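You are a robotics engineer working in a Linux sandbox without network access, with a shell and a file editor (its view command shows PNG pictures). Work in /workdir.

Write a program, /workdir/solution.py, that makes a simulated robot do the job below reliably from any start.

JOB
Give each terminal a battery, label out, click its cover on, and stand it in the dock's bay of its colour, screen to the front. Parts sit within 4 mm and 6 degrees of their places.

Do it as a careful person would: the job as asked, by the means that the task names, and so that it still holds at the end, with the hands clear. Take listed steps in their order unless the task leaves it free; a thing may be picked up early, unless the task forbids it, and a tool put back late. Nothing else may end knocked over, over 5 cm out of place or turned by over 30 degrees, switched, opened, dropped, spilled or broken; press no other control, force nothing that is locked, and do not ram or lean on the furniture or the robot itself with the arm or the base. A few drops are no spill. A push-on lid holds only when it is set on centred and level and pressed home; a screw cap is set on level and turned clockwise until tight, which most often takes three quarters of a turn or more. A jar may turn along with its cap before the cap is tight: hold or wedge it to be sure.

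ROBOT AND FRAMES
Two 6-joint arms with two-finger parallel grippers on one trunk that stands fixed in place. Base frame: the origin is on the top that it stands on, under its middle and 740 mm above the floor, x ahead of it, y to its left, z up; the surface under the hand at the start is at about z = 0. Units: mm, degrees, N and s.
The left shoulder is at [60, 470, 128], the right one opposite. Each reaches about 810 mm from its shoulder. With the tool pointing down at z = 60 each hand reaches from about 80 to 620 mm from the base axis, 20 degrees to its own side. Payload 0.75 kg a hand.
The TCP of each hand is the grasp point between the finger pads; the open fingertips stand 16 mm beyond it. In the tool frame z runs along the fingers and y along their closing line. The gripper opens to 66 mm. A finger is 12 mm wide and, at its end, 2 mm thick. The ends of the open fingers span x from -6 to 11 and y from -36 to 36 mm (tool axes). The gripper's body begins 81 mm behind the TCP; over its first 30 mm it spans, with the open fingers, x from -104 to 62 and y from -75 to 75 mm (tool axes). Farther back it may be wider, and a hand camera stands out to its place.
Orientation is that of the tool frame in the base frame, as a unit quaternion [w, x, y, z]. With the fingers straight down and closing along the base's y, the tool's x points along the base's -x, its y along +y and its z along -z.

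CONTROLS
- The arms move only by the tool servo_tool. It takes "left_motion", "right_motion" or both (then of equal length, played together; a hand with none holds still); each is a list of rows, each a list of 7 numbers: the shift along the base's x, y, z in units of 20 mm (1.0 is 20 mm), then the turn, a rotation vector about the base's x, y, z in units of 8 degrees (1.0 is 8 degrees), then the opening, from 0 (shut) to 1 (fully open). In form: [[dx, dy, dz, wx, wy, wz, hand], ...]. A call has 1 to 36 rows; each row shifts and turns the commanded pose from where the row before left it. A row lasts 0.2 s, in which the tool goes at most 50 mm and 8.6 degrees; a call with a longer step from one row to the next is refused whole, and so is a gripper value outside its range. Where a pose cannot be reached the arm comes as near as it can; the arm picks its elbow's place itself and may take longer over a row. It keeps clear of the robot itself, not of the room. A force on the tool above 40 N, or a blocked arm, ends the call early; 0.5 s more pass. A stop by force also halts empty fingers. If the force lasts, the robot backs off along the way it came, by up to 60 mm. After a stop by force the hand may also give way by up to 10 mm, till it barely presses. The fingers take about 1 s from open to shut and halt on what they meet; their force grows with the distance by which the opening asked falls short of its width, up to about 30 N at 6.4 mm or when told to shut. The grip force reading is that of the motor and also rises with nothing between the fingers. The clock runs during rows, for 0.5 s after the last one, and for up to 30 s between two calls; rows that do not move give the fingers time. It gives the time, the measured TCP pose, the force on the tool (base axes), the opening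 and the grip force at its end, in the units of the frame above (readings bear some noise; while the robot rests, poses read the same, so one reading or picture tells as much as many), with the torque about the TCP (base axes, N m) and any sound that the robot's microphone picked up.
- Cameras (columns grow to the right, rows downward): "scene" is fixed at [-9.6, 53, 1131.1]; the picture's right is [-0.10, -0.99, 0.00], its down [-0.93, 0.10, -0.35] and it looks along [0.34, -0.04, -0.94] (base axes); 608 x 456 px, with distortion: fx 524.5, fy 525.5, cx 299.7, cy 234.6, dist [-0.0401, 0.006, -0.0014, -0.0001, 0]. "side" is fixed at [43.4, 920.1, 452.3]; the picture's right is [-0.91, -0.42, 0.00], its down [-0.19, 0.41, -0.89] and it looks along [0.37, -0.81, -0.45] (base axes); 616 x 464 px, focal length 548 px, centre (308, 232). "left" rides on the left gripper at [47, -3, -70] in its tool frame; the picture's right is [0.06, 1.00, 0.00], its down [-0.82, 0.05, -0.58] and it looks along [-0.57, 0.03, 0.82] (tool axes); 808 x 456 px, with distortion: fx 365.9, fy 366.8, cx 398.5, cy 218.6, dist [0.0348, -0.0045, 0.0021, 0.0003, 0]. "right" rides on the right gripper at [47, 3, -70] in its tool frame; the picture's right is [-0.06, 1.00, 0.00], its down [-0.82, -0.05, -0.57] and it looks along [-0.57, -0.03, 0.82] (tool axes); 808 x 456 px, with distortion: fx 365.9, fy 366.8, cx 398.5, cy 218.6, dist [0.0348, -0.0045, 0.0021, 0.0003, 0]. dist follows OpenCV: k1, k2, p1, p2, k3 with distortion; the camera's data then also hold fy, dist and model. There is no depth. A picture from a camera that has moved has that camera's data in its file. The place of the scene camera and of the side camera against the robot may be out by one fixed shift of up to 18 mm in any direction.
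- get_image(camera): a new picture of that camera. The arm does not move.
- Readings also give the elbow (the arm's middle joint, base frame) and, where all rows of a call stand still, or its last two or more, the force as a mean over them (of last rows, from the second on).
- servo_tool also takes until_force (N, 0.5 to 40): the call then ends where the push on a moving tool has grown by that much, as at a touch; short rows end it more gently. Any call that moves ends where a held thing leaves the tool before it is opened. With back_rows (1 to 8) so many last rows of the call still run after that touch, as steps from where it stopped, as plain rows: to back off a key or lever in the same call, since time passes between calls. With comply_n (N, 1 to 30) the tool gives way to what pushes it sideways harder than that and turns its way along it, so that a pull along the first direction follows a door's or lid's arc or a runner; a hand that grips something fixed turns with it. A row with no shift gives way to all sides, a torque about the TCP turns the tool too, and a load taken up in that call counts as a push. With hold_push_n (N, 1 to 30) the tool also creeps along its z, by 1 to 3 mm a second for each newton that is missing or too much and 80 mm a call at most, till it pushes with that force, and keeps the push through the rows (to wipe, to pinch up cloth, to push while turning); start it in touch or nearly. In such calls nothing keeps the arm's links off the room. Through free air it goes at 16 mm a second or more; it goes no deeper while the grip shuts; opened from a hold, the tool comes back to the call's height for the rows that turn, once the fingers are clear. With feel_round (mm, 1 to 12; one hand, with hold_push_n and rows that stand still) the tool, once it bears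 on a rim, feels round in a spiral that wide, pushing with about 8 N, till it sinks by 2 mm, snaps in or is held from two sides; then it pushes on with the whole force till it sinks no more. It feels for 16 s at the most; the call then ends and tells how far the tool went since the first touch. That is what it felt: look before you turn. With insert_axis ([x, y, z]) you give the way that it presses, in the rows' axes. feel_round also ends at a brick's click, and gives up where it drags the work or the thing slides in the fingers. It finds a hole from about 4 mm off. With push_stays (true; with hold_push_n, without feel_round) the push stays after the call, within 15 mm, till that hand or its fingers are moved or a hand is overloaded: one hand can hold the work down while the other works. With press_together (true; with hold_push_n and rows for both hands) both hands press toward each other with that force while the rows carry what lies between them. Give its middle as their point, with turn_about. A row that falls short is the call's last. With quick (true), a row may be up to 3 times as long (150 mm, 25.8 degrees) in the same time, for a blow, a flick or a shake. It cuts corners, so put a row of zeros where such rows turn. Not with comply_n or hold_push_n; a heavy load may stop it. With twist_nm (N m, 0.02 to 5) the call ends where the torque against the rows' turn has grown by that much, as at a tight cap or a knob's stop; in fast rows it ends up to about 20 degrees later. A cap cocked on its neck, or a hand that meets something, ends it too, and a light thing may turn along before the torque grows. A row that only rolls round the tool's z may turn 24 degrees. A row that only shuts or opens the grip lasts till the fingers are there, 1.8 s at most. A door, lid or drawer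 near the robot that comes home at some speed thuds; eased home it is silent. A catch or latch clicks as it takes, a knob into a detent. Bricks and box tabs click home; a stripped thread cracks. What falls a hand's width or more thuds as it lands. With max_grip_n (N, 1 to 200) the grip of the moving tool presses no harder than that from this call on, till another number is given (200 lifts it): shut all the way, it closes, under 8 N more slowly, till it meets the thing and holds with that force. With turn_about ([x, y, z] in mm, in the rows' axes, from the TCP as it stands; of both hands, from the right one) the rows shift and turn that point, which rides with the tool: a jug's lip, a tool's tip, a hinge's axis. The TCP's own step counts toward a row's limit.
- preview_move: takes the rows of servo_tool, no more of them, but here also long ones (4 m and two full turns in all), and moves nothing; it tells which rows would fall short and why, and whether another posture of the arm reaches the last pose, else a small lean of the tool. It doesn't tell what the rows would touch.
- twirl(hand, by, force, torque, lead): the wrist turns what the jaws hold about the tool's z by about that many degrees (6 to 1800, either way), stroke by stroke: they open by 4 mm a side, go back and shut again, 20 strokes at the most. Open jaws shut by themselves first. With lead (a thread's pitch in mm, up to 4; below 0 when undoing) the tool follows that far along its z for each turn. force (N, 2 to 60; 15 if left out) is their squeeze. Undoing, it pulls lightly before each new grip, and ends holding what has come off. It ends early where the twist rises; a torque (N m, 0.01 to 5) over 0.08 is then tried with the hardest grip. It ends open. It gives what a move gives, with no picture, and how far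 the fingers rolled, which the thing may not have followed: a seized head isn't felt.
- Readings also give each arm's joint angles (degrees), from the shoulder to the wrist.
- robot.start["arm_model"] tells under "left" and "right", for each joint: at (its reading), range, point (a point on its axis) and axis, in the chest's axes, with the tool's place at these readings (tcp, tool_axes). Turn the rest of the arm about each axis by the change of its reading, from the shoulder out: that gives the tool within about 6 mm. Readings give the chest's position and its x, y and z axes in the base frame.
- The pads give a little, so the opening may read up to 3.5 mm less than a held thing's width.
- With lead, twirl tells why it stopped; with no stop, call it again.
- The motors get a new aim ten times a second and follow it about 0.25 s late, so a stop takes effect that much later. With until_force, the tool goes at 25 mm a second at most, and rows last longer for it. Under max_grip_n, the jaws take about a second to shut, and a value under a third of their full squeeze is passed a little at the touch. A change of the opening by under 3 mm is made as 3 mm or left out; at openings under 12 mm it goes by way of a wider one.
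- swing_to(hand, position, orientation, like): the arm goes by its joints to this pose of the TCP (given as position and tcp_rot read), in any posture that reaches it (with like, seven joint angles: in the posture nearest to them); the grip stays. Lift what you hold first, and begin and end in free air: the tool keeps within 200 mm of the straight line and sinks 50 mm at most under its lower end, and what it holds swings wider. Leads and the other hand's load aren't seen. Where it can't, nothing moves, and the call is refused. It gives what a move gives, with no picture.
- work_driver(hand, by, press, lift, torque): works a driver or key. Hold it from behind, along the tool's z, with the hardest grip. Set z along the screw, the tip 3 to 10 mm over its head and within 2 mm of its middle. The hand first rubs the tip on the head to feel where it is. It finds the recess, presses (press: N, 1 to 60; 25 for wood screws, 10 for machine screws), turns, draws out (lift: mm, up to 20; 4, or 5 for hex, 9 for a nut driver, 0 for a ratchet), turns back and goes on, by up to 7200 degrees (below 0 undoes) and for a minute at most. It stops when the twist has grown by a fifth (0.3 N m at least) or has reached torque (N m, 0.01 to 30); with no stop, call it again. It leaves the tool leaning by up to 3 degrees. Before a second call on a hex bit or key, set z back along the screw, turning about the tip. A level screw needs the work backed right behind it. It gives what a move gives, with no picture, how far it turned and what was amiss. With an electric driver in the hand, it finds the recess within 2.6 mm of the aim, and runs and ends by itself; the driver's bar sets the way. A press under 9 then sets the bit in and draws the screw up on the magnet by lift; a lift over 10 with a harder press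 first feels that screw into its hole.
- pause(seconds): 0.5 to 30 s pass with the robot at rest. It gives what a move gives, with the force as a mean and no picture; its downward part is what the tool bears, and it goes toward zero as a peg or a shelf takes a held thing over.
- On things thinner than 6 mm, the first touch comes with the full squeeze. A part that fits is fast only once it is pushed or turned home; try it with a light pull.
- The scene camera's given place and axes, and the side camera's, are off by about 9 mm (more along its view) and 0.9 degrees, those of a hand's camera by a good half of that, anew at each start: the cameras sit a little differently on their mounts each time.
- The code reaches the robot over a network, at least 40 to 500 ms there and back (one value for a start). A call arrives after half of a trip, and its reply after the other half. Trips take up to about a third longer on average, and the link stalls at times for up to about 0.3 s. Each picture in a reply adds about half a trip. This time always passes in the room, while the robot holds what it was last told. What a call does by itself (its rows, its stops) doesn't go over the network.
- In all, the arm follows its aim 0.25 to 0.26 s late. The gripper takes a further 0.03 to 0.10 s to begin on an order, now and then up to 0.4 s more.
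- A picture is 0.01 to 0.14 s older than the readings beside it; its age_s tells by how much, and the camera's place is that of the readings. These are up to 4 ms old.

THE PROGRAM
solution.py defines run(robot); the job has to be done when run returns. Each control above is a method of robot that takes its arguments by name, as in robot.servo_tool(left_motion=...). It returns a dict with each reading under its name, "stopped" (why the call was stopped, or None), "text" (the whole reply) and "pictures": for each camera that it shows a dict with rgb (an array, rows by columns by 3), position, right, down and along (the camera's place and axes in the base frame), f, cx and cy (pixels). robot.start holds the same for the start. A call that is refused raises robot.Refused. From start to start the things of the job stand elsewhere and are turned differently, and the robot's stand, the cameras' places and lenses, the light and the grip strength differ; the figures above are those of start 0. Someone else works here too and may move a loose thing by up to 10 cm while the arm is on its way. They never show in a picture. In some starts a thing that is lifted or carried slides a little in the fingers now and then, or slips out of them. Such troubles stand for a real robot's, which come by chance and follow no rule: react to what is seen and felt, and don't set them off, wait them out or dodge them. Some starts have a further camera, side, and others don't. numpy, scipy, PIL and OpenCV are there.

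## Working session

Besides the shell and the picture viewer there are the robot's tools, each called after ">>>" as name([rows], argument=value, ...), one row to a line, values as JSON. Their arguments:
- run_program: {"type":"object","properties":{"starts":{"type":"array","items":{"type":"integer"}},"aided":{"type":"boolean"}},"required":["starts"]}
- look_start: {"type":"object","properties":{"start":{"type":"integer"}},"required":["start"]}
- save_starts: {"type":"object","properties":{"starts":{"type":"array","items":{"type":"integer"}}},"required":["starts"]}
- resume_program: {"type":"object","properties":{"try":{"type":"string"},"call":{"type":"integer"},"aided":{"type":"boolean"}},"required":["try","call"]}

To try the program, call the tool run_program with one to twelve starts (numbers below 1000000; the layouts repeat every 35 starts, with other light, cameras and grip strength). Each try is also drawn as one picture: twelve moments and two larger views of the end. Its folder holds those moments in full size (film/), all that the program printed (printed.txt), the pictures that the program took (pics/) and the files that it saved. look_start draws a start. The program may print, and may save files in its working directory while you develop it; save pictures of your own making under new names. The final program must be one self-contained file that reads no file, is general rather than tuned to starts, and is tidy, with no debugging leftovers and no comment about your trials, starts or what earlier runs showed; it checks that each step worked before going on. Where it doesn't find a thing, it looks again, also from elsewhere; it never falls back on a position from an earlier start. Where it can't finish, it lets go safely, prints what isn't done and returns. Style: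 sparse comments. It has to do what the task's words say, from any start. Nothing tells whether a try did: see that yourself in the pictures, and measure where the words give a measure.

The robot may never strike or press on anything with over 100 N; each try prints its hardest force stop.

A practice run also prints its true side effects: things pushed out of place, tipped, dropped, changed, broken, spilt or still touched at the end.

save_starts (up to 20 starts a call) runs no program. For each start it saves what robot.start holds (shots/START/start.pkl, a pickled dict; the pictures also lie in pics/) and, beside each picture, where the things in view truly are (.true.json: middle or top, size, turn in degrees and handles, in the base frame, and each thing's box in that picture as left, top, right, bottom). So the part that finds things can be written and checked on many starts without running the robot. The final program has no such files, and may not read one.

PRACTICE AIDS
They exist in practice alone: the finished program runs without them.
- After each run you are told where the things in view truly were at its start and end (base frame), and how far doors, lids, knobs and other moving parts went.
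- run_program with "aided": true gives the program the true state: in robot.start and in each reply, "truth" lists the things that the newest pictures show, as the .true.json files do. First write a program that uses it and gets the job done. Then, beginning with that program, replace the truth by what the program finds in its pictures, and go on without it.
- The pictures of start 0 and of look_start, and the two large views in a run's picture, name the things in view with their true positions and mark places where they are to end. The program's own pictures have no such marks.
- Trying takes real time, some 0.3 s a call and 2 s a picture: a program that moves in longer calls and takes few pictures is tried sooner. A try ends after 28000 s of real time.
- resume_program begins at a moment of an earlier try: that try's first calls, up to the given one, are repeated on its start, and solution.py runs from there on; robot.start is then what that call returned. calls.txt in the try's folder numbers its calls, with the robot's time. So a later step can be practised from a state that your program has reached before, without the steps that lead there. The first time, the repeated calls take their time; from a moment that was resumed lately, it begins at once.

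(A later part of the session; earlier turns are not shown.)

View /workdir/tmp/ends043.png

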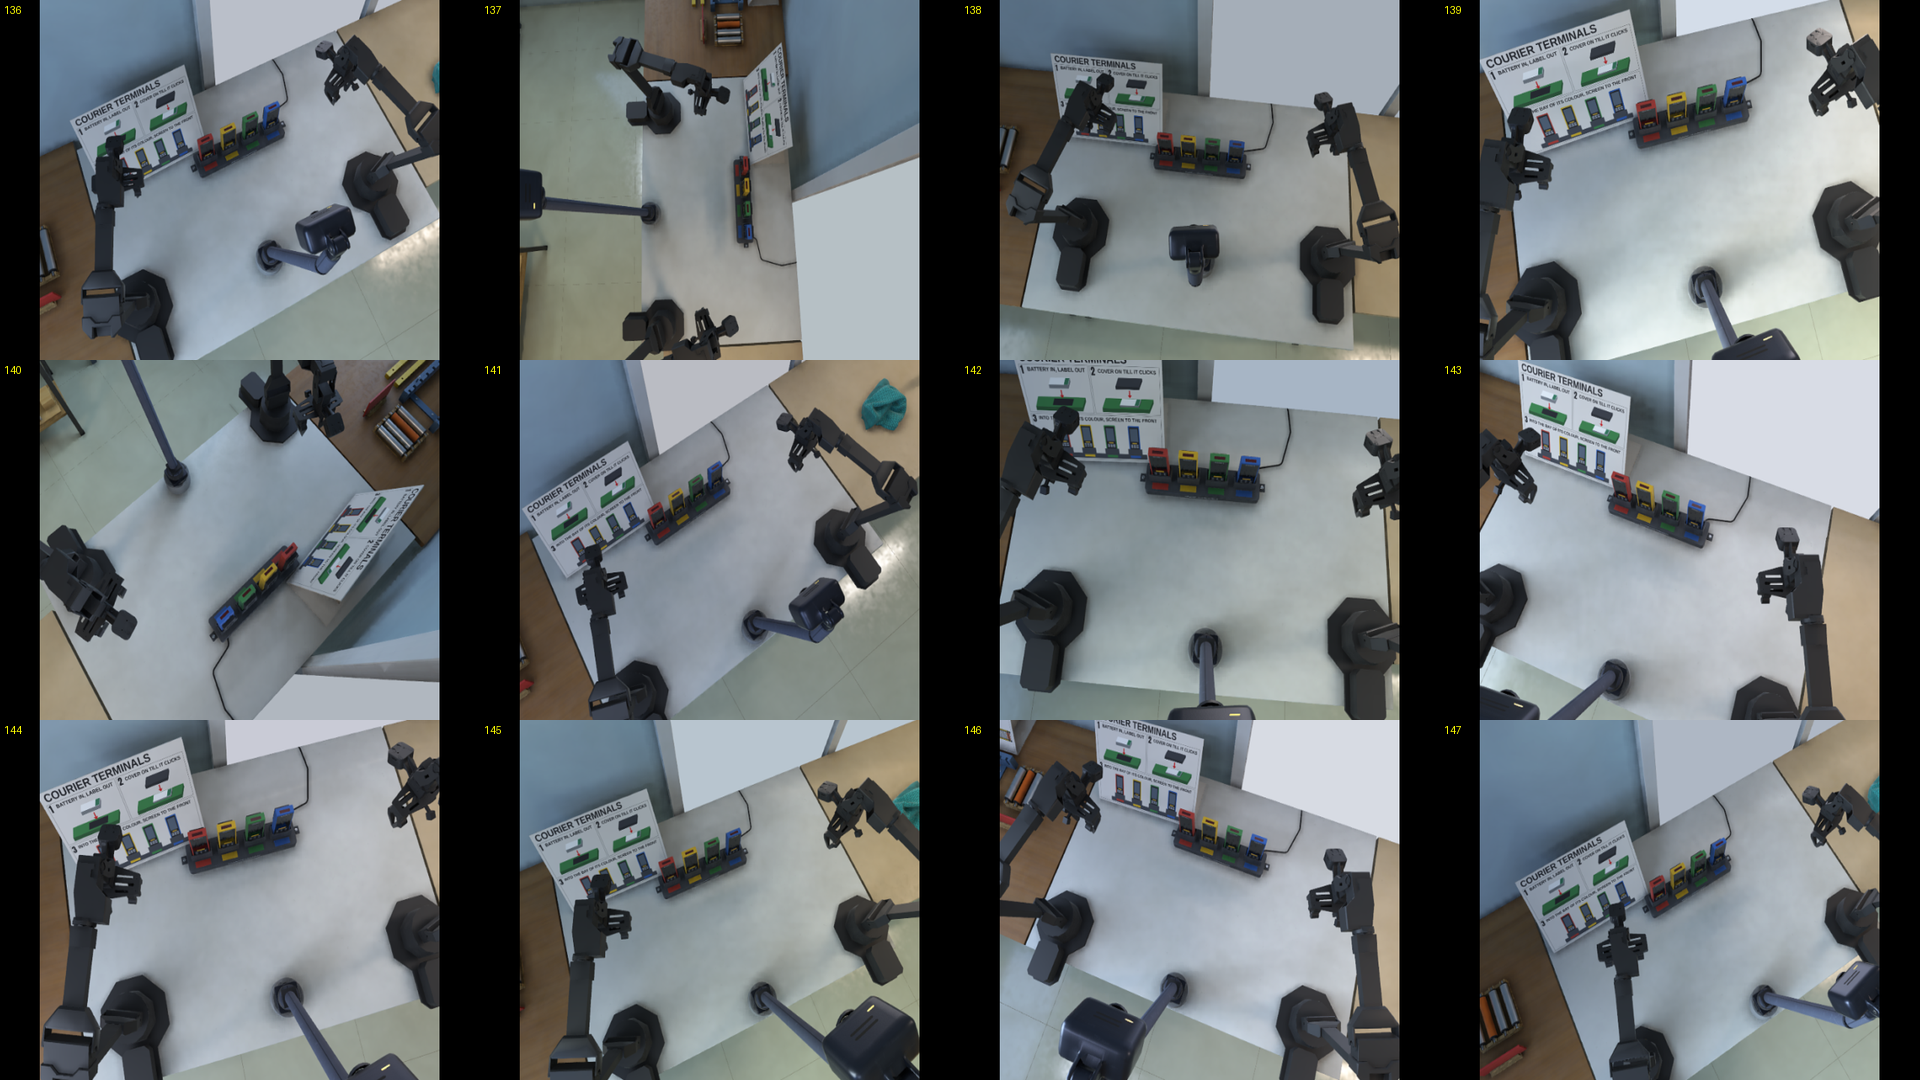

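```bash
cd /workdir; sed -n 1,430p solution.py
```

```text
"""Gives each terminal a battery and a cover and stands it in the dock's bay of its colour.

The hand cameras fit edge models of the things; a Kalman filter turns these fits into
the things' poses and the arms' reading errors. Units: mm, degrees, N.
"""
from collections import namedtuple
from itertools import product

import cv2
import numpy as np
from scipy.signal import fftconvolve
from scipy.spatial.transform import Rotation

RAD = np.pi / 180
X, Y, Z = np.eye(3)
norm = np.linalg.norm


# ---------------------------------------------------------------- geometry

def pose(shift=(0, 0, 0), turn=(0, 0, 0)):
    T = np.eye(4)
    T[:3, :3] = cv2.Rodrigues(np.asarray(turn, float) * RAD)[0]
    T[:3, 3] = shift
    return T


def frame(x, y, z, origin=(0, 0, 0)):
    return np.r_[np.c_[x, y, z, origin], [[0, 0, 0, 1.0]]]


def rotvec(R):
    return Rotation.from_matrix(R).as_rotvec() / RAD


def twist(T):
    return np.r_[T[:3, 3], rotvec(T[:3, :3])]


def inverse(T):
    return frame(*T[:3, :3], -T[:3, 3] @ T[:3, :3])


def apply(T, points):
    return np.asarray(points, float) @ T[:3, :3].T + T[:3, 3]


def adjoint(T):
    """Maps a twist in the frame T to the same twist in the base frame."""
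    A = np.zeros((6, 6))
    A[:3, :3] = A[3:, 3:] = T[:3, :3]
    A[:3, 3:] = np.cross(T[:3, 3], T[:3, :3].T).T * RAD
    return A


def raised(T, height):
    return pose(height * Z) @ T


def above(T, height):
    """T shifted along its most upright axis."""
    up = T[:3, np.abs(T[2, :3]).argmax()]
    return pose(height * np.sign(up[2]) * up) @ T


def flattened(T):
    return pose(T[:3, 3] * [1, 1, 0], np.arctan2(T[1, 0], T[0, 0]) / RAD * Z)


def unit(v):
    return v / np.maximum(norm(v, axis=-1, keepdims=True), 1e-9)


def dot(a, b):
    return (a * b).sum(-1)


def angle(a, b):
    return np.arccos(np.clip(dot(unit(a), unit(b)), -1, 1)) / RAD


def box_points(low, high, step):
    return np.array(list(product(*(np.linspace(a, b, int((b - a) // step) + 2) for a, b in zip(low, high)))))


class Boxes:
    """A set of oriented boxes, each given as (pose, low corner, high corner)."""

    def __init__(self, boxes):
        self.inverse = np.linalg.inv([T for T, _, _ in boxes])
        self.low = np.array([low for _, low, _ in boxes], float)[:, None]
        self.high = np.array([high for _, _, high in boxes], float)[:, None]

    def local(self, points):
        return points @ self.inverse[:, :3, :3].transpose(0, 2, 1) + self.inverse[:, None, :3, 3]

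    def distances(self, points):
        p = self.local(points)
        d = np.maximum(self.low - p, p - self.high)
        return norm(np.maximum(d, 0), axis=2) + np.minimum(d.max(2), 0)

    def distance(self, points):
        return self.distances(points).min(0)

    def hide(self, eye, points, margin):
        start = self.local(eye[None])
        ray = self.local(points) - start
        ray[np.abs(ray) < 1e-9] = 1e-9
        a, b = (self.low - margin - start) / ray, (self.high + margin - start) / ray
        enter, leave = np.minimum(a, b).max(2), np.maximum(a, b).min(2)
        return ((enter < leave) & (enter < 1) & (enter > 0)).any(0)


# ---------------------------------------------------------------- kinematics

SIDES = {'left': 1, 'right': -1}
LINKS = (((0, 0, 0), Z), ((0, 0, 0), Y), ((59.55, 0, 300), Y), ((300, 0, 0), X), ((0, 0, 0), Y), ((0, 0, 0), X))
JOINT_ZERO = np.array([0, 0, 90, 0, 0, 0])
JOINT_LOW = np.array([-171, -100, 29, -171, 12, -171])
JOINT_HIGH = np.array([171, 66, 173, 171, 123, 171])
FLANGE = frame(-Z, Y, X, 199.8 * X)
DOWN = frame(-X, Y, -Z)


def shoulder(side):
    return np.array([60, 470 * side, 128.0])


def chain(origin, joints):
    """The frames of the six joints, then that of the tool."""
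    frames = [pose(origin)]
    for (shift, axis), q in zip(LINKS, joints - JOINT_ZERO):
        frames.append(frames[-1] @ pose(shift, axis * q))
    return frames[1:] + [frames[-1] @ FLANGE]


def forward(origin, joints):
    return chain(origin, joints)[-1]


def solve(origin, T):
    """The joints for a tool pose, with the elbow up and the wrist bent."""
    R, wrist = np.split((T @ inverse(FLANGE))[:3], [3], axis=1)
    x, y, z = wrist[:, 0] - origin
    upper, fore, reach = np.hypot(59.55, 300), 300, norm([x, y, z])
    rise = np.arctan2(z, np.hypot(x, y))
    at_shoulder = np.arccos(np.clip((upper**2 + reach**2 - fore**2) / (2 * upper * reach), -1, 1))
    at_wrist = np.arccos(np.clip((fore**2 + reach**2 - upper**2) / (2 * fore * reach), -1, 1))
    waist, slope = np.arctan2(y, x) / RAD, (at_wrist - rise) / RAD
    lean = 90 - (rise + at_shoulder + np.arctan2(59.55, 300)) / RAD
    M = (pose(turn=waist * Z) @ pose(turn=slope * Y))[:3, :3].T @ R
    bend = np.array([np.arctan2(M[1, 0], -M[2, 0]), np.arccos(np.clip(M[0, 0], -1, 1)), np.arctan2(M[0, 1], M[0, 2])])
    return np.r_[waist, lean, slope + 90 - lean, bend / RAD]


def over_table(side, azimuth, radius, height, pitch=0, roll=0):
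    """A tool pose round the shoulder; azimuth counts toward the middle, pitch leans the fingers outward."""
    ring = pose(shoulder(side) * [1, 1, 0], -side * azimuth * Z) @ pose((radius, 0, height))
    return ring @ pose(turn=side * roll * Z) @ pose(turn=-pitch * Y) @ DOWN


# ---------------------------------------------------------------- models

COLOURS = ('red', 'yellow', 'green', 'blue')
FEATURES = COLOURS + ('vivid', 'dark', 'band')

# An edge is either the outline between two faces or a mark that shows while both face the camera.
# Its feature falls in the direction `out`; `steep` is how squarely the first face has to be seen.
Edge = namedtuple('Edge', 'start end face1 face2 out feature radius mark steep', defaults=(0, True, -1))
# Rectangles (x, y, half width, half length) that a feature fills between two heights.
Blob = namedtuple('Blob', 'feature low high rects yaws ways', defaults=(range(0, 180, 10), (0, 180)))


def box_edges(low, high, feature, radius=0):
    corner = {-1: np.add(low, radius), 1: np.subtract(high, radius)}
    edges = []
    for (a, b, c), i, j in product(((X, Y, Z), (Y, X, Z), (Z, X, Y)), (-1, 1), (-1, 1)):
        base = corner[i] * b + corner[j] * c
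        edges.append(Edge(base + corner[-1] * a, base + corner[1] * a, i * b, j * c, i * b + j * c,
                          feature, radius, False))
    return edges


def outline(points, z, feature, face=Z, hole=False, steep=0.25):
    """A flat mark with its corners given anticlockwise."""
    points = [np.r_[p, z] for p in points]
    return [Edge(a, b, face, face, unit(np.cross(b - a, Z)) * (-1 if hole else 1), feature, steep=steep)
            for a, b in zip(points, points[1:] + points[:1])]


def shortened(edge):
    inset = 0.18 * (edge.end - edge.start)
    return edge._replace(start=edge.start + inset, end=edge.end - inset)


def rectangle(x0, x1, y0, y1):
    return [(x0, y0), (x1, y0), (x1, y1), (x0, y1)]


class Shape:
    """Solid boxes, and points along the edges that show in a picture."""

    def __init__(self, solids, edges, blob=None, step=3):
        self.solids, self.blob = solids, blob
        self.surface = np.vstack([box_points(low, high, 25) for low, high in solids])
        self.body = Boxes([(pose(), *solid) for solid in solids])
        rows = []
        for e in edges:
            span = np.subtract(e.end, e.start)
            count = int(np.clip(norm(span) // step, 1, 24))
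            rows += [(e.start + span * (i + 1) / (count + 1), span / count, e.face1, e.face2, e.out,
                      FEATURES.index(e.feature), e.radius, e.mark, e.steep) for i in range(count)]
        (self.points, self.along, self.face1, self.face2, self.out,
         self.feature, self.radius, self.mark, self.steep) = map(np.array, zip(*rows))
        self.margin = np.minimum(self.body.distances(self.points) - 0.5, 1.5)[..., None]

    def seen_from(self, eye):
        """The indices of the edge points that show, their places and their outward directions."""
        ray = unit(eye - self.points)
        a, b = dot(self.face1, ray), dot(self.face2, ray)
        shows = np.flatnonzero(np.where(self.mark, np.minimum(a, b) > 0, a * b < 0) & (a > self.steep))
        if len(self.solids) > 1:
            shows = shows[~self.body.hide(eye, self.points[shows], self.margin[:, shows])]
        out = unit(np.cross(self.along[shows], ray[shows]))
        out *= np.sign(dot(out, self.out[shows]))[:, None]
        return shows, self.points[shows] + out * self.radius[shows, None], out

    def lying(self, roll):
        """The pose on the table's origin when rolled about its length."""
        x, _, z = apply(pose(turn=roll * Y), self.surface).T
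        return pose((-(x.min() + x.max()) / 2, 0, -z.min()), roll * Y)


# Origins lie under the middle of a thing as it lies at first; y points to its top end.
BATTERY_SEAT = pose((0, 12, 9))
COVER_SEAT = pose((0, 12, 21))
BATTERY_BOX = ((-18, -28, 0), (18, 28, 18))
COVER_BOX = ((-22.85, -33.35, 0), (22.85, 33.35, 11.6))
TERMINAL_BOX = ((-27.9, -67.7, 0), (27.9, 67.7, 21))
BAYS = (135, 45, -45, -135)
BAY_RIM, BAY_FLOOR = 54.5, 24


def label_edges(seat):
    y, z = seat[1:3, 3]
    return (outline(rectangle(-15.85, 15.85, y + 12.9, y + 24.8), z + 18, 'green')
            + outline(rectangle(-11.35, 10.15, y - 17.8, y - 9.2), z + 18, 'dark')[1:])


def terminal_shape(colour, stage):
    """A terminal that is empty (stage 0), has its battery (1) or has its cover too (2)."""
    ring = [(12 + 4.45 * np.cos(a * RAD), 57 + 4.45 * np.sin(a * RAD)) for a in range(0, 360, 40)]
    # In a flat view the screen hides the coloured rim behind it.
    edges = [e._replace(steep=-0.7) if e.face2[2] < 0 else e for e in box_edges(*TERMINAL_BOX, colour, 1.5)]
    edges += outline(ring, 21, colour, hole=True)
    edges += outline(rectangle(-12.9, 12.9, -24.05, -16.85), 0, 'yellow', face=-Z, steep=0.68)
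    solids = [TERMINAL_BOX]
    if stage == 0:
        for e in outline(rectangle(-19, 19, -17, 41), 21, colour, hole=True, steep=0.55):
            edges.append(shortened(e)._replace(face2=e.out + 0.3 * Z, out=e.out + Z, mark=False))
        for e in outline(rectangle(-16.6, 16.6, -14.9, 38.2), 9, colour, hole=True, steep=0.55):
            edges.append(shortened(e)._replace(face2=e.out + 0.1 * Z))
    if stage == 1:
        solids.append(apply(BATTERY_SEAT, BATTERY_BOX))
        edges += label_edges(BATTERY_SEAT)
    if stage == 2:
        solids.append(apply(COVER_SEAT, COVER_BOX))
        edges += box_edges(*solids[-1], 'dark', 0.5)
    return Shape(solids, edges, Blob(colour, 0, 21, [(0, 0, 28, 68)]))


def dock_shape():
    """Its origin lies on the table under the middle of the row of bays; x points away from the front."""
    body = ((-50, -185, 0), (34, 185, BAY_FLOOR))
    edges = [e for y in BAYS for e in outline(rectangle(-40.15, -21.85, y - 26.1, y + 26.1), BAY_FLOOR - 0.2, 'vivid')]
    sockets = [((-17, y - 34.75, 0), (17, y + 34.75, BAY_RIM)) for y in BAYS]
    patches = Blob('vivid', BAY_FLOOR, BAY_FLOOR, [(-31, y, 9, 26) for y in BAYS], range(-45, 46, 3), [0])
    return Shape([body] + sockets, edges, patches)


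def finger_shape(gap):
    edges = []
    for s in (1, -1):
        outer, base, tip, inner, root = np.array(
            [(8.46, 2.77, 15), (16.55, 19.7, -25), (8.3, 0, 16.2), (-1.5, 0, 16.2), (-18.07, 4.45, -30)]
        ) * [1, s, 1] + s * gap / 2 * Y
        for a, b, out in ((outer, base, X + Z), (tip, inner, Z - s * Y), (inner, root, -X - s * Y)):
            edges.append(Edge(a, b, X - Z, X - Z, out, 'dark'))
    return Shape([((0, 0, 0), (0, 0, 0))], edges, step=1.5)


CONTACT_EDGES = [e for x in (-6, 0, 6) for e in outline(rectangle(x - 1.5, x + 1.5, -4, 4), 0, 'yellow', face=-Z)]
CONTACTS = Blob('yellow', 18, 18, [(0, 0, 7.5, 4)], ways=[0])
BATTERY = Shape([BATTERY_BOX], label_edges(pose()) + CONTACT_EDGES, Blob('band', 18, 18, [(0, 19, 16, 6)]), step=1.5)
COVER = Shape([COVER_BOX], box_edges(*COVER_BOX, 'dark', 0.5), Blob('dark', 0, 12, [(0, 0, 23, 33)], ways=[0]))

# The pole between the arms and the arms' feet.
FIXTURES = [(pose(), (-45, -45, 0), (45, 45, 40)), (pose(), (-45, -25, 0), (25, 25, 1200))]
for foot in (pose(shoulder(side) * [1, 1, 0]) for side in SIDES.values()):
    FIXTURES += [(foot, (-200, -50, 0), (0, 50, 45)), (foot, (-38, -38, 0), (38, 38, 170))]
    FIXTURES += [(foot @ pose(turn=yaw * Z), (-r, -0.41 * r, 0), (r, 0.41 * r, height))
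                 for r, height in ((102, 12), (62, 80)) for yaw in (0, 45, 90, 135)]
# Whatever stands behind the dock on its left, in the dock's frame: a board that leans back.
BACKDROP = (pose((40, 0, 0), 27 * Y), (0, 40, 0), (150, 680, 305))
# The gripper without its fingers, in the tool frame.
GRIPPER = (((-104, -75, -111), (62, 75, -81)), ((-104, -45, -170), (45, 45, -111)),
           ((30, -24, -105), (78, 24, -60)), ((-25, -25, -230), (25, 25, -170)))


# ---------------------------------------------------------------- pictures

TABLE = ((-110, -640), (690, 640))
# A fit: the twist from the expected pose, its covariance, the share of the visible edges that were found
# and the share of the edges that were visible.
Fit = namedtuple('Fit', 'shift covariance quality visible')


def feature_map(rgb, feature):
    """About 1 where a white-balanced picture shows the feature and 0 on the table."""
    r, g, b = rgb[..., 0], rgb[..., 1], rgb[..., 2]
    value = np.maximum(np.maximum(r, g), b) + 12
    if feature == 'dark':
        tint = np.maximum(0.8 * (value - 12) - np.minimum(np.minimum(r, g), b), 0)
        return -np.log((value + 3 * tint) / 150) / 0.7
    if feature == 'vivid':
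        return np.max([feature_map(rgb, colour) for colour in COLOURS], 0)
    if feature == 'red':
        excess = r - np.maximum(g, b) - 0.6 * np.abs(g - b)
    elif feature == 'yellow':
        excess = np.minimum(r, 1.1 * g) - b - 0.5 * np.abs(0.85 * r - g)
    elif feature == 'green':
        excess = 1.5 * (g - np.maximum(r, b))
    elif feature == 'band':
        excess = 1.3 * (g - r) - 3 * np.maximum(b - g, 0)
    else:
        excess = 1.3 * (b - np.maximum(r, g))
    return np.clip((excess / value - 0.1) / 0.2, 0, 1)


def table_colour(rgb):
    pixels = rgb[::4, ::4].reshape(-1, 3).astype(float)
    value = pixels.max(1)
    plain = (value >= np.percentile(value, 55)) & (pixels.min(1) > 0.68 * value) & (value < 250)
    return np.median(pixels[plain], 0) if plain.any() else np.full(3, 150.0)


class View:
    """One picture of a hand camera."""

    def __init__(self, picture, white):
        self.rgb = cv2.GaussianBlur(picture['rgb'] * np.float32(150 / white), (0, 0), 0.7)
        self.focal = np.array([picture['f'], picture.get('fy', picture['f'])])
        self.centre = np.array([picture['cx'], picture['cy']])
        self.distortion = np.array(picture.get('dist', np.zeros(5)), float)
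        self.clear = np.ones(self.rgb.shape[:2], np.float32)

    def project(self, points):
        """Pixels of points given in the camera's frame."""
        depth = np.maximum(points[..., 2], 1e-3)
        x, y = np.clip(points[..., 0] / depth, -3, 3), np.clip(points[..., 1] / depth, -3, 3)
        r = np.minimum(x * x + y * y, 3)
        k1, k2, p1, p2, k3 = self.distortion
        scale = 1 + r * (k1 + r * (k2 + r * k3))
        return np.stack([x * scale + 2 * p1 * x * y + p2 * (r + 2 * x * x),
                         y * scale + 2 * p2 * x * y + p1 * (r + 2 * y * y)], -1) * self.focal + self.centre

    @staticmethod
    def sample(image, pixels):
        return cv2.remap(image, pixels.astype(np.float32), None, cv2.INTER_LINEAR)

    def mask_fingers(self, tool, gap):
        """Rules out the pixels that the fingers cover; tool is the tool's pose in the camera's frame."""
        covered = np.zeros(self.clear.shape, np.uint8)
        for s in (1, -1):
            corners = np.array([(-33, 6, -60), (-18, 4.4, -30), (-1.5, 0, 16.2), (8.3, 0, 16.2), (8.5, 2.8, 15),
                                (17, 20, -25), (24, 60, -28), (24, 150, -28), (-33, 150, -60)])
            pixels = self.project(apply(tool, (corners + gap / 2 * Y) * [1, s, 1]))
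            cv2.fillPoly(covered, [pixels.round().astype(np.int32)], 1)
        self.clear = np.float32(cv2.dilate(covered, np.ones((9, 9))) == 0)

    def gradient(self, M, points, normals):
        """How far each point moves along its normal, in pixels, for a twist of the pose M."""
        p = apply(M, points)
        g = normals * self.focal / p[:, 2:]
        g = np.c_[g, -dot(g, p[:, :2]) / p[:, 2]] @ M[:3, :3]
        return np.c_[g, np.cross(points, g) * RAD]

    def edge_points(self, shape, M, occluders):
        """The shape's edge points that should show: indices, places, pixels, normals, steps along the edge."""
        index, points, out = shape.seen_from(inverse(M)[:3, 3])
        p = apply(M, points)
        pixels = self.project(p)
        along = (self.project(apply(M, points + 0.01 * shape.along[index])) - pixels) * 100
        normals = unit(along[:, ::-1] * [1, -1])
        normals *= np.sign(dot(self.project(apply(M, points + 0.1 * out)) - pixels, normals))[:, None]
        shows = p[:, 2] > 25
        if len(p):
            around = pixels[:, None] + np.array([-3, 0, 3])[:, None] * normals[:, None]
            shows &= self.sample(self.clear, around).min(1) > 0.99
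        if occluders and shows.any():
            shows[shows] = ~occluders.hide(np.zeros(3), p[shows], 1)
        return index[shows], points[shows], pixels[shows], normals[shows], along[shows]

    def find_edges(self, features, pixels, normals, along, reach):
        """Searches along the normals for a fall of the features; gives its offsets and its contrast."""
        steps = np.arange(-reach - 4, reach + 5)
        line = pixels[:, None] + steps[:, None] * normals[:, None]
        spread = unit(along) * np.minimum(norm(along, axis=1, keepdims=True), 8)
        rgb = np.mean([self.sample(self.rgb, line + k * spread[:, None]) for k in (-0.4, -0.2, 0, 0.2, 0.4)], 0)
        level = np.zeros(line.shape[:2])
        for feature in set(features):
            level[features == feature] = feature_map(rgb[features == feature], FEATURES[feature])
        clear = self.sample(self.clear, line) > 0.99
        contrast = np.clip(level[:, 2:-6] - level[:, 6:-2], 0, 1.2) * (clear[:, 2:-6] & clear[:, 6:-2])
        best = (contrast * (1 - 0.4 * (steps[4:-4] / (reach + 1))**2)).argmax(1)
        rows = np.arange(len(best))
        slope = dot(rgb[:, :-1] - rgb[:, 1:], (rgb[rows, best + 2] - rgb[rows, best + 6])[:, None])
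        weight = np.maximum(slope[rows[:, None], best[:, None] + np.arange(2, 6)], 0)**2 + 1e-6
        return best - reach + weight @ np.arange(-1.5, 2) / weight.sum(1), contrast[rows, best]

    def fit(self, shape, expected, prior, occluders=None, start=None, reach=None):
        """Fits the shape's pose in the camera's frame; None if too little of it is in view."""
        M = expected if start is None else start
        information = np.linalg.inv(prior)
        final = 2
        while final:
            index, points, pixels, normals, along = self.edge_points(shape, M, occluders)
            weight = np.minimum(norm(along, axis=1) / 4, 1)
            if weight.sum() < 8:
                return None
```

```bash
cd /workdir; sed -n 430,860p solution.py
```

```text
                return None
            if reach is None:
                J = self.gradient(M, points, normals)
                reach = int(np.clip(3 * np.sqrt(dot(J @ prior, J).mean()), 4, 32))
            offsets, contrast = self.find_edges(shape.feature[index], pixels, normals, along, reach)
            found = pixels + offsets[:, None] * normals
            for k in range(3):
                residual = dot(found - self.project(apply(M, points)), normals)
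                J = self.gradient(M, points, normals)
                scale = max(1.0, 0.5 * reach * 0.7**k)
                w = weight * (contrast > 0.25) / (scale * (1 + (residual / scale)**2))**2
                covariance = np.linalg.inv(J.T @ (J * w[:, None]) + information)
                step = covariance @ (J.T @ (w * residual) - information @ twist(inverse(expected) @ M))
                M = M @ pose(step[:3], step[3:])
            final -= reach <= 4
            reach = max(3, int(reach * 0.6))
        per_mm = self.focal[0] / apply(M, points)[:, 2]
        hit = (contrast > 0.25) & (np.abs(residual) < np.clip(0.7 * per_mm, 2, 3))
        groups = weight[:, None] * np.c_[np.abs(J[:, :2]) / per_mm[:, None], shape.mark[index]]
        slack = max(0.04 * weight.sum(), 2.5)
        quality = ((groups[hit].sum(0) + slack * hit.mean()) / (groups.sum(0) + slack)).min()
        visible = len(index) / max(len(shape.seen_from(inverse(M)[:3, 3])[0]), len(index))
        return Fit(twist(inverse(expected) @ M), covariance, quality, visible)

    def detect(self, blob, camera, area, occluders, hollow=False, count=4):
        """Table poses at which the blob shows best in a top view of the area; if hollow, its rim will do."""
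        rects = np.array(blob.rects, float)
        cell = max(2.5, rects[:, 2].min() / 6)
        xs, ys = (np.arange(low, high, cell, dtype=np.float32) for low, high in zip(*area))
        ground = np.stack(np.broadcast_arrays(xs[None], ys[:, None], np.float32(0)), -1)
        level, known = np.inf, True
        for height in {blob.low, blob.high}:
            points = apply(inverse(camera), ground + height * Z)
            pixels = self.project(points)
            known &= (self.sample(self.clear, pixels) > 0.99) & (norm(points, axis=2) < 720) & (points[..., 2] > 25)
            rgb = self.sample(self.rgb, pixels)
            here = feature_map(rgb, blob.feature)
            if blob.feature == 'dark':
                here = np.clip(here - 0.3 - 2 * feature_map(rgb, 'vivid'), 0, 1)
            if hollow:
                here = cv2.morphologyEx(cv2.dilate(here * known, None), cv2.MORPH_CLOSE, np.ones((15, 15)))
            level = np.minimum(level, here)
        level = np.float32(level * known)
        shown = level > 0.05
        if shown.any():
            level[shown] *= ~occluders.hide(np.zeros(3), apply(inverse(camera), ground[shown] + blob.high * Z), 2)
        middle = rects[:, :2].mean(0)
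        rects[:, :2] -= middle
        radius = int(norm(np.abs(rects[:, :2]) + rects[:, 2:] + 8, axis=1).max() / cell) + 1
        x, y, width, height = cv2.boundingRect(np.uint8(level > 0.1))
        level, xs, ys = level[y:y + height, x:x + width], xs[x:], ys[y:]
        if level.sum() * cell**2 < rects[:, 2:].prod(1).sum():
            return []
        grid = np.stack(np.meshgrid(*[np.arange(-radius, radius + 1) * cell] * 2), -1)
        scores = []
        for yaw in blob.yaws:
            local = grid @ pose(turn=yaw * Z)[:2, :2]
            outside = (np.abs(local[:, :, None] - rects[:, :2]) - rects[:, 2:]).max(3).min(2)
            inner, ring = outside < 0, (outside > 1) & (outside < 8)
            kernel = np.float32(inner / inner.sum() - ring / ring.sum())
            scores.append(fftconvolve(level, kernel, 'same'))
        best, poses = np.max(scores, 0), []
        for _ in range(count):
            i, j = np.unravel_index(best.argmax(), best.shape)
            if best[i, j] < 0.25:
                break
            yaw = blob.yaws[np.argmax([score[i, j] for score in scores])]
            poses.append([pose((xs[j], ys[i], 0), (yaw + way) * Z) @ pose(np.r_[-middle, 0]) for way in blob.ways])
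            cv2.circle(best, (int(j), int(i)), int(0.8 * radius), 0, -1)
        return poses


# ---------------------------------------------------------------- estimates

class Filter:
    """The joint covariance of all estimates; each member applies its own share of a correction."""

    def __init__(self):
        self.P = np.zeros((0, 0))
        self.members = []

    def add(self, member, sigma):
        member.states = len(self.P) + np.arange(len(sigma))
        self.members.append(member)
        self.P = np.pad(self.P, (0, len(sigma)))
        self.loosen(member.states, sigma)

    def loosen(self, states, sigma, keep=1.0):
        self.P[states] *= keep
        self.P[:, states] *= keep
        self.P[states, states] += np.square(sigma)

    def spread(self, H):
        return H @ self.P @ H.T

    def update(self, H, prior, fit):
        information = np.linalg.inv(prior)
        gain = self.P @ H.T @ information
        step = gain @ fit.shift
        self.P -= gain @ (prior - fit.covariance) @ gain.T
        self.P = (self.P + self.P.T) / 2
        for member in self.members:
            member.correct(step[member.states])
        # A large step leaves a share of its size as linearisation error.
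        size = norm(fit.shift[3:]) * RAD
        self.P += np.diag((size * step)**2)


class Frame:
    """An estimated pose, in the base frame or relative to a parent."""

    def __init__(self, estimates, parent=None, sigma=np.zeros(6)):
        self.filter, self.parent, self.local = estimates, parent, pose()
        estimates.add(self, sigma)

    @property
    def T(self):
        return self.parent.T @ self.local if self.parent else self.local

    def jacobian(self):
        J = self.parent.jacobian() if self.parent else np.zeros((6, len(self.filter.P)))
        J[:, self.states] += adjoint(self.T)
        return J

    def correct(self, step):
        self.local = self.local @ pose(step[:3], step[3:])

    def assume(self, T, sigma, parent=None):
        self.parent = parent
        self.local = inverse(parent.T) @ T if parent else T
        self.filter.loosen(self.states, sigma, keep=0)

    def doubt(self, sigma):
        self.filter.loosen(self.states, sigma)


class Thing(Frame):
    def __init__(self, estimates, kind, shape, colour=None):
        super().__init__(estimates)
        self.kind, self.shape, self.colour = kind, shape, colour
        self.name = f'{colour} {kind}' if colour else kind
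        self.known = self.seen = self.astray = False
        self.stage = 0

    def boxes(self):
        return [(self.T, low, high) for low, high in self.shape.solids]

    def surroundings(self, reach):
        return self.T[:2, 3] - reach, self.T[:2, 3] + reach

    def lose(self):
        self.assume(self.T, np.zeros(6))
        self.known, self.astray = False, True

    @property
    def roll(self):
        """Which face is down, as a turn about the length; for a held thing, once the hand points down."""
        x, _, z = -self.local[2, :3] if self.parent else self.local[2, :3]
        return 90 * round(np.arctan2(-x, z) / RAD / 90) % 360

    @property
    def upturned(self):
        """Whether it has to be turned over to be worked with."""
        return self.roll == 180 and self.stage < 2

    def settled(self):
        """The nearest pose flat on the table."""
        lying = self.shape.lying(self.roll)
        return flattened(self.T @ inverse(lying)) @ lying

    def awry(self):
        """Whether it stands on its side, or leans or lies on something else."""
        off = twist(inverse(self.settled()) @ self.T)
        return self.roll % 180 > 0 or norm(off[:3]) > 3.5 or norm(off[3:]) > 6


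# ---------------------------------------------------------------- arms

class Setback(Exception):
    """A step did not work out; the job is taken up again from what is then seen."""


class NoPlace(Setback):
    """There is nowhere to lay a thing down."""


# The joints' readings are off by a constant and by a smaller part that drifts with the posture.
OFFSET_SIGMA = np.full(6, 2.0)
DRIFT_SIGMA = np.array([0.06, 0.09, 0.09, 0.09, 0.09, 0.07])
SHOULDER_SIGMA = np.full(3, 4.0)
DRIFT_RANGE = 80
# How far a joint trails its aim because of friction, and how much it scatters.
PLAY = np.array([0.25, 0.7, 0.38, 0.06, 0.05, 0.13])
SCATTER = np.array([0.07, 0.1, 0.17, 0.1, 0.17, 0.1])
MOST_SAG = np.array([2, 3, 4, 7, 5, 7])
# In N mm per degree.
STIFFNESS = np.array([750, 4600, 4000, 180, 650, 180])
FULL_GAP = 66
FINGERTIP = np.array([3, 0, 16])
# Sections of a finger: height along the tool, x from and to, thickness.
FINGER = ((16, -2, 9, 3), (5, -6, 11, 7), (-8, -11, 14, 13), (-28, -18, 18, 21), (-50, -28, 28, 45), (-81, -30, 30, 45))
GRIPPER_POINTS = np.vstack([box_points(low, high, 30) for low, high in GRIPPER])
FINGER_POINTS = np.array([(x, y, z) for z, x0, x1, t in FINGER for x in (x0, (x0 + x1) / 2, x1) for y in (0, t)])


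def tool_points(gap):
    finger = FINGER_POINTS + gap / 2 * Y
    return np.vstack([GRIPPER_POINTS, finger, finger * [1, -1, 1]])


class Arm:
    """Moves one arm by its true joint angles, as far as they are known."""

    def __init__(self, robot, name, estimates):
        self.robot, self.name, self.side, self.filter = robot, name, SIDES[name], estimates
        self.nominal = shoulder(self.side)
        self.errors = np.zeros(15)
        estimates.add(self, np.r_[OFFSET_SIGMA, DRIFT_SIGMA, SHOULDER_SIGMA])
        self.mount = pose((47.3, -2.9 * self.side, -70), (90 - 3.45 * self.side) * Z) @ pose(turn=-35.11 * X)
        self.eye = Frame(estimates, self, (5, 4, 7, 0.4, 0.4, 0.4))
        self.white = None
        self.has_seen_dock = False
        self.held = None
        self.opening = 1.0
        self.clicks = 0
        self.bias = np.zeros(3)
        self.shift_sums = np.c_[np.diag(np.repeat([1e-3, 2e-2], 3)), np.zeros(6)]
        self.read(robot.start)
        self.aim = self.reading.copy()
        self.last_look = self.reading.copy()
        self.read_camera(robot.start['pictures'][name])
        self.trail = np.zeros(6)
        self.sag = np.zeros(6)

    def read(self, reply):
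        w, x, y, z = reply[f'{self.name}_tcp_rot']
        self.reported = reply[f'{self.name}_position']
        T = pose(self.reported + self.bias, Rotation.from_quat([x, y, z, w]).as_rotvec() / RAD)
        self.reading = solve(self.nominal, T)
        self.gap = reply[f'{self.name}_finger_gap']
        self.correct(0)

    def read_camera(self, picture):
        """The camera's pose is a finer reading of the tool's, but for fitted shifts in tool and base axes."""
        u, _, v = np.linalg.svd(np.c_[picture['right'], picture['down'], picture['along']])
        T = frame(*(u @ v).T, picture['position']) @ inverse(self.mount)
        A = np.c_[T[:3, :3], np.eye(3)]
        self.shift_sums += A.T @ np.c_[A, T[:3, 3] - self.reported]
        shift, self.bias = np.split(np.linalg.solve(self.shift_sums[:, :6], self.shift_sums[:, 6]), 2)
        self.reading = solve(self.nominal, T @ pose(-shift))
        keep = np.exp(-norm(self.reading - self.last_look) / DRIFT_RANGE)
        self.filter.loosen(self.states[6:12], DRIFT_SIGMA * np.sqrt(1 - keep**2) + 0.005, keep)
        self.errors[6:12] *= keep
        self.last_look = self.reading
        self.correct(0)

    def correct(self, step):
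        self.errors += step
        self.joints = self.reading + self.errors[:6] + self.errors[6:12]
        self.shoulder = self.nominal + self.errors[12:]
        *self.frames, self.T = chain(self.shoulder, self.joints)

    def solve(self, T):
        return solve(self.shoulder, T)

    @property
    def offset(self):
        return self.joints - self.reading

    def margin(self, joints):
        return min((joints - self.offset - JOINT_LOW).min(), (JOINT_HIGH + self.offset - joints).min())

    def jacobian(self):
        J = np.zeros((6, len(self.filter.P)))
        columns = [adjoint(T)[:, 3:] @ axis for T, (_, axis) in zip(self.frames, LINKS)]
        J[:, self.states] = np.c_[np.transpose(columns * 2), np.eye(6, 3)]
        return J

    @property
    def camera(self):
        return self.eye.T @ self.mount

    def boxes(self):
        boxes = [(self.T, low, high) for low, high in GRIPPER]
        for (z1, *_), (z0, x0, x1, t) in zip(FINGER, FINGER[1:]):
            y = self.gap / 2
            boxes += [(self.T, (x0, y, z0), (x1, y + t, z1)), (self.T, (x0, -y - t, z0), (x1, -y, z1))]
        return boxes + [(self.frames[1], (-35, -50, 0), (70, 50, 330)), (self.frames[2], (0, -40, -30), (320, 40, 30))]

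    def servo(self, rows, **options):
        try:
            reply = self.robot.servo_tool(**{f'{self.name}_motion': rows}, **options)
        except self.robot.Refused as refusal:
            self.aim = self.reading + self.sag
            return str(refusal)
        self.read(reply)
        self.clicks += 'snap' in str(reply.get('heard'))
        if reply['stopped']:
            self.aim = self.reading.copy()
        elif any('out of reach' in key for key in reply) and np.abs(self.aim - self.reading - self.sag).max() > 1.5:
            self.aim = self.reading + self.sag
            return 'out of reach'
        return reply['stopped']

    def rows_to(self, aim, speed):
        """Rows that take the commanded pose to the joints `aim` at up to `speed` mm a row."""
        def steps(count):
            poses = [forward(self.nominal, q) for q in np.linspace(self.aim, aim, count + 1)]
            return np.array([np.r_[b[:3, 3] - a[:3, 3], rotvec(b[:3, :3] @ a[:3, :3].T)]
                             for a, b in zip(poses, poses[1:])])
        probe = steps(1 + int(np.abs(aim - self.aim).max() // 10))
        count = max(len(probe) * max(norm(probe[:, :3], axis=1).max() / speed, norm(probe[:, 3:], axis=1).max() / 7.5),
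                    np.abs(aim - self.aim).max() / 9, 1)
        rows = steps(int(np.ceil(count))) / np.repeat([20, 8], 3)
        self.aim = aim
        return [row.tolist() + [self.opening] for row in rows]

    def follow(self, path, speed=36, free=True, **options):
        """Runs through a list of joint angles. A free move also learns how far the arm sags."""
        rows, here, run = [], self.joints, 0
        for joints in path:
            step = joints - here
            self.trail = np.where(np.abs(step) > SCATTER, np.sign(step), self.trail)
            run = np.maximum(run * self.trail, 0) * self.trail + step
            lead = self.sag + PLAY * self.trail - self.offset
            # Joints that turn back take up their play first, or the tool would swerve.
            rows = (rows or self.rows_to(here + lead, 15)) + self.rows_to(joints + lead, speed)
            here = joints
        rows.append([0] * 6 + [self.opening])
        for i in range(0, len(rows), 36):
            if stopped := self.servo(rows[i:i + 36], **options):
                return stopped
        if free:
            lag = self.aim - self.reading - self.sag
            self.trail = np.where(run * self.trail > 1.5, self.trail, np.clip(lag / PLAY, -1, 1))
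            surprise = lag - PLAY * self.trail
            sag = self.sag + surprise - 0.5 * np.clip(surprise, -SCATTER, SCATTER)
            # More than the arm can sag means that the robot's aim is not the one kept here.
            self.sag = np.clip(sag, -MOST_SAG, MOST_SAG)
            self.aim = self.aim + self.sag - sag
        return None

    def line_path(self, goal, start=None):
        start = self.T if start is None else start
        step = twist(inverse(start) @ goal)
        count = 1 + int(max(norm(step[:3]) / 20, norm(step[3:]) / 6))
        return [self.solve(start @ pose(step[:3] * t, step[3:] * t)) for t in np.arange(1, count + 1) / count]

    def line(self, goal, speed=25, **options):
        return self.follow(self.line_path(goal), speed, **options)

    def push(self, rest, force):
        """Leans from the aim `rest` so that the tool bears with a force without creeping sideways."""
        torques = [T[:3, :3] @ axis @ np.cross((self.T - T)[:3, 3], force) for T, (_, axis) in zip(self.frames, LINKS)]
        return self.servo(self.rows_to(rest + torques / STIFFNESS, 4) + [[0] * 6 + [self.opening]] * 2)

    def wipe(self, goal, force):
        """Goes to a pose while the fingertips bear on what lies just under them, and lifts off."""
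        step = self.solve(goal) - self.joints
        rows = [[0] * 6 + [self.opening]] * 5 + self.rows_to(self.aim + step, 6)
        stopped = self.servo(rows, hold_push_n=force) or self.servo([[0, 0, 1, 0, 0, 0, self.opening]] * 3)
        if not stopped:
            self.trail = np.sign(self.joints - self.solve(goal))
            self.aim = self.reading + self.sag + PLAY * self.trail
        return stopped

    def grip(self, gap, **options):
        self.opening = float(np.clip(gap / FULL_GAP, 0, 1))
        return self.servo([[0] * 6 + [self.opening]] * 2, **options)

    def miss(self, goal):
        """From the tool to a goal: the shift in base axes and the angle."""
        return goal[:3, 3] - self.T[:3, 3], norm(rotvec(goal[:3, :3] @ self.T[:3, :3].T))


# ---------------------------------------------------------------- the world as seen

MODEL_ERROR = np.diag(np.square([0.2, 0.2, 0.25, 0.2, 0.2, 0.12]))
ON_TABLE = np.array([150, 150, 0.2, 0.15, 0.15, 60])
TUMBLED = np.array([25, 25, 25, 15, 15, 15])
JUST_PLACED = np.array([3, 3, 0.3, 0.2, 0.2, 3])
NUDGE = np.array([4, 4, 0, 0, 0, 3])
GOOD_FIT = 0.6
GATE = 45


class World:
    """Keeps track of the arms and the things by the hand cameras."""

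    def __init__(self, robot):
        self.robot, self.filter = robot, Filter()
        self.left, self.right = self.arms = [Arm(robot, name, self.filter) for name in SIDES]
        self.dock = Thing(self.filter, 'dock', dock_shape())
        self.bays = {}
        self.terminals = [Thing(self.filter, 'terminal', terminal_shape(colour, 0), colour) for colour in COLOURS]
        batteries = [Thing(self.filter, 'battery', BATTERY) for _ in COLOURS]
        covers = [Thing(self.filter, 'cover', COVER) for _ in COLOURS]
        self.things = [self.dock] + self.terminals + batteries + covers

    def other(self, arm):
        return self.right if arm is self.left else self.left

    def in_bay(self, terminal, height=0):
        return self.dock.T @ frame(Y, Z, X, (-10.5, self.bays[terminal.colour], BAY_FLOOR + 68 + height))

    def boxes(self, arm, without=()):
        """All that stands in the way of an arm or of its camera."""
        boxes = self.other(arm).boxes() + FIXTURES
        if self.dock.known:
            boxes.append((self.dock.T @ BACKDROP[0], *BACKDROP[1:]))
        return boxes + [box for t in self.things if t.known and t not in without for box in t.boxes()]

    def occluders(self, arm, thing):
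        """What hides a thing. A cover is also lost against what is dark, which is therefore drawn to the camera."""
        to_camera = inverse(arm.camera)
        boxes = [(to_camera @ T, low, high) for T, low, high in self.boxes(arm, [thing])]
        if thing.kind == 'cover':
            dark = [t for t in self.things if t.known and t is not thing and t.kind in ('dock', 'cover')]
            boxes += [(np.diag([0.1, 0.1, 0.1, 1]) @ to_camera @ T, low, high)
                      for body in dark + [self.other(arm)] for T, low, high in body.boxes()]
        return Boxes(boxes)

    def picture(self, arm):
        picture = self.robot.get_image(camera=arm.name)['pictures'][arm.name]
        arm.read_camera(picture)
        if arm.white is None:
            arm.white = table_colour(picture['rgb'])
        return View(picture, arm.white)

    def fit_fingers(self, view, arm):
        """Finds how the camera sits on the gripper."""
```

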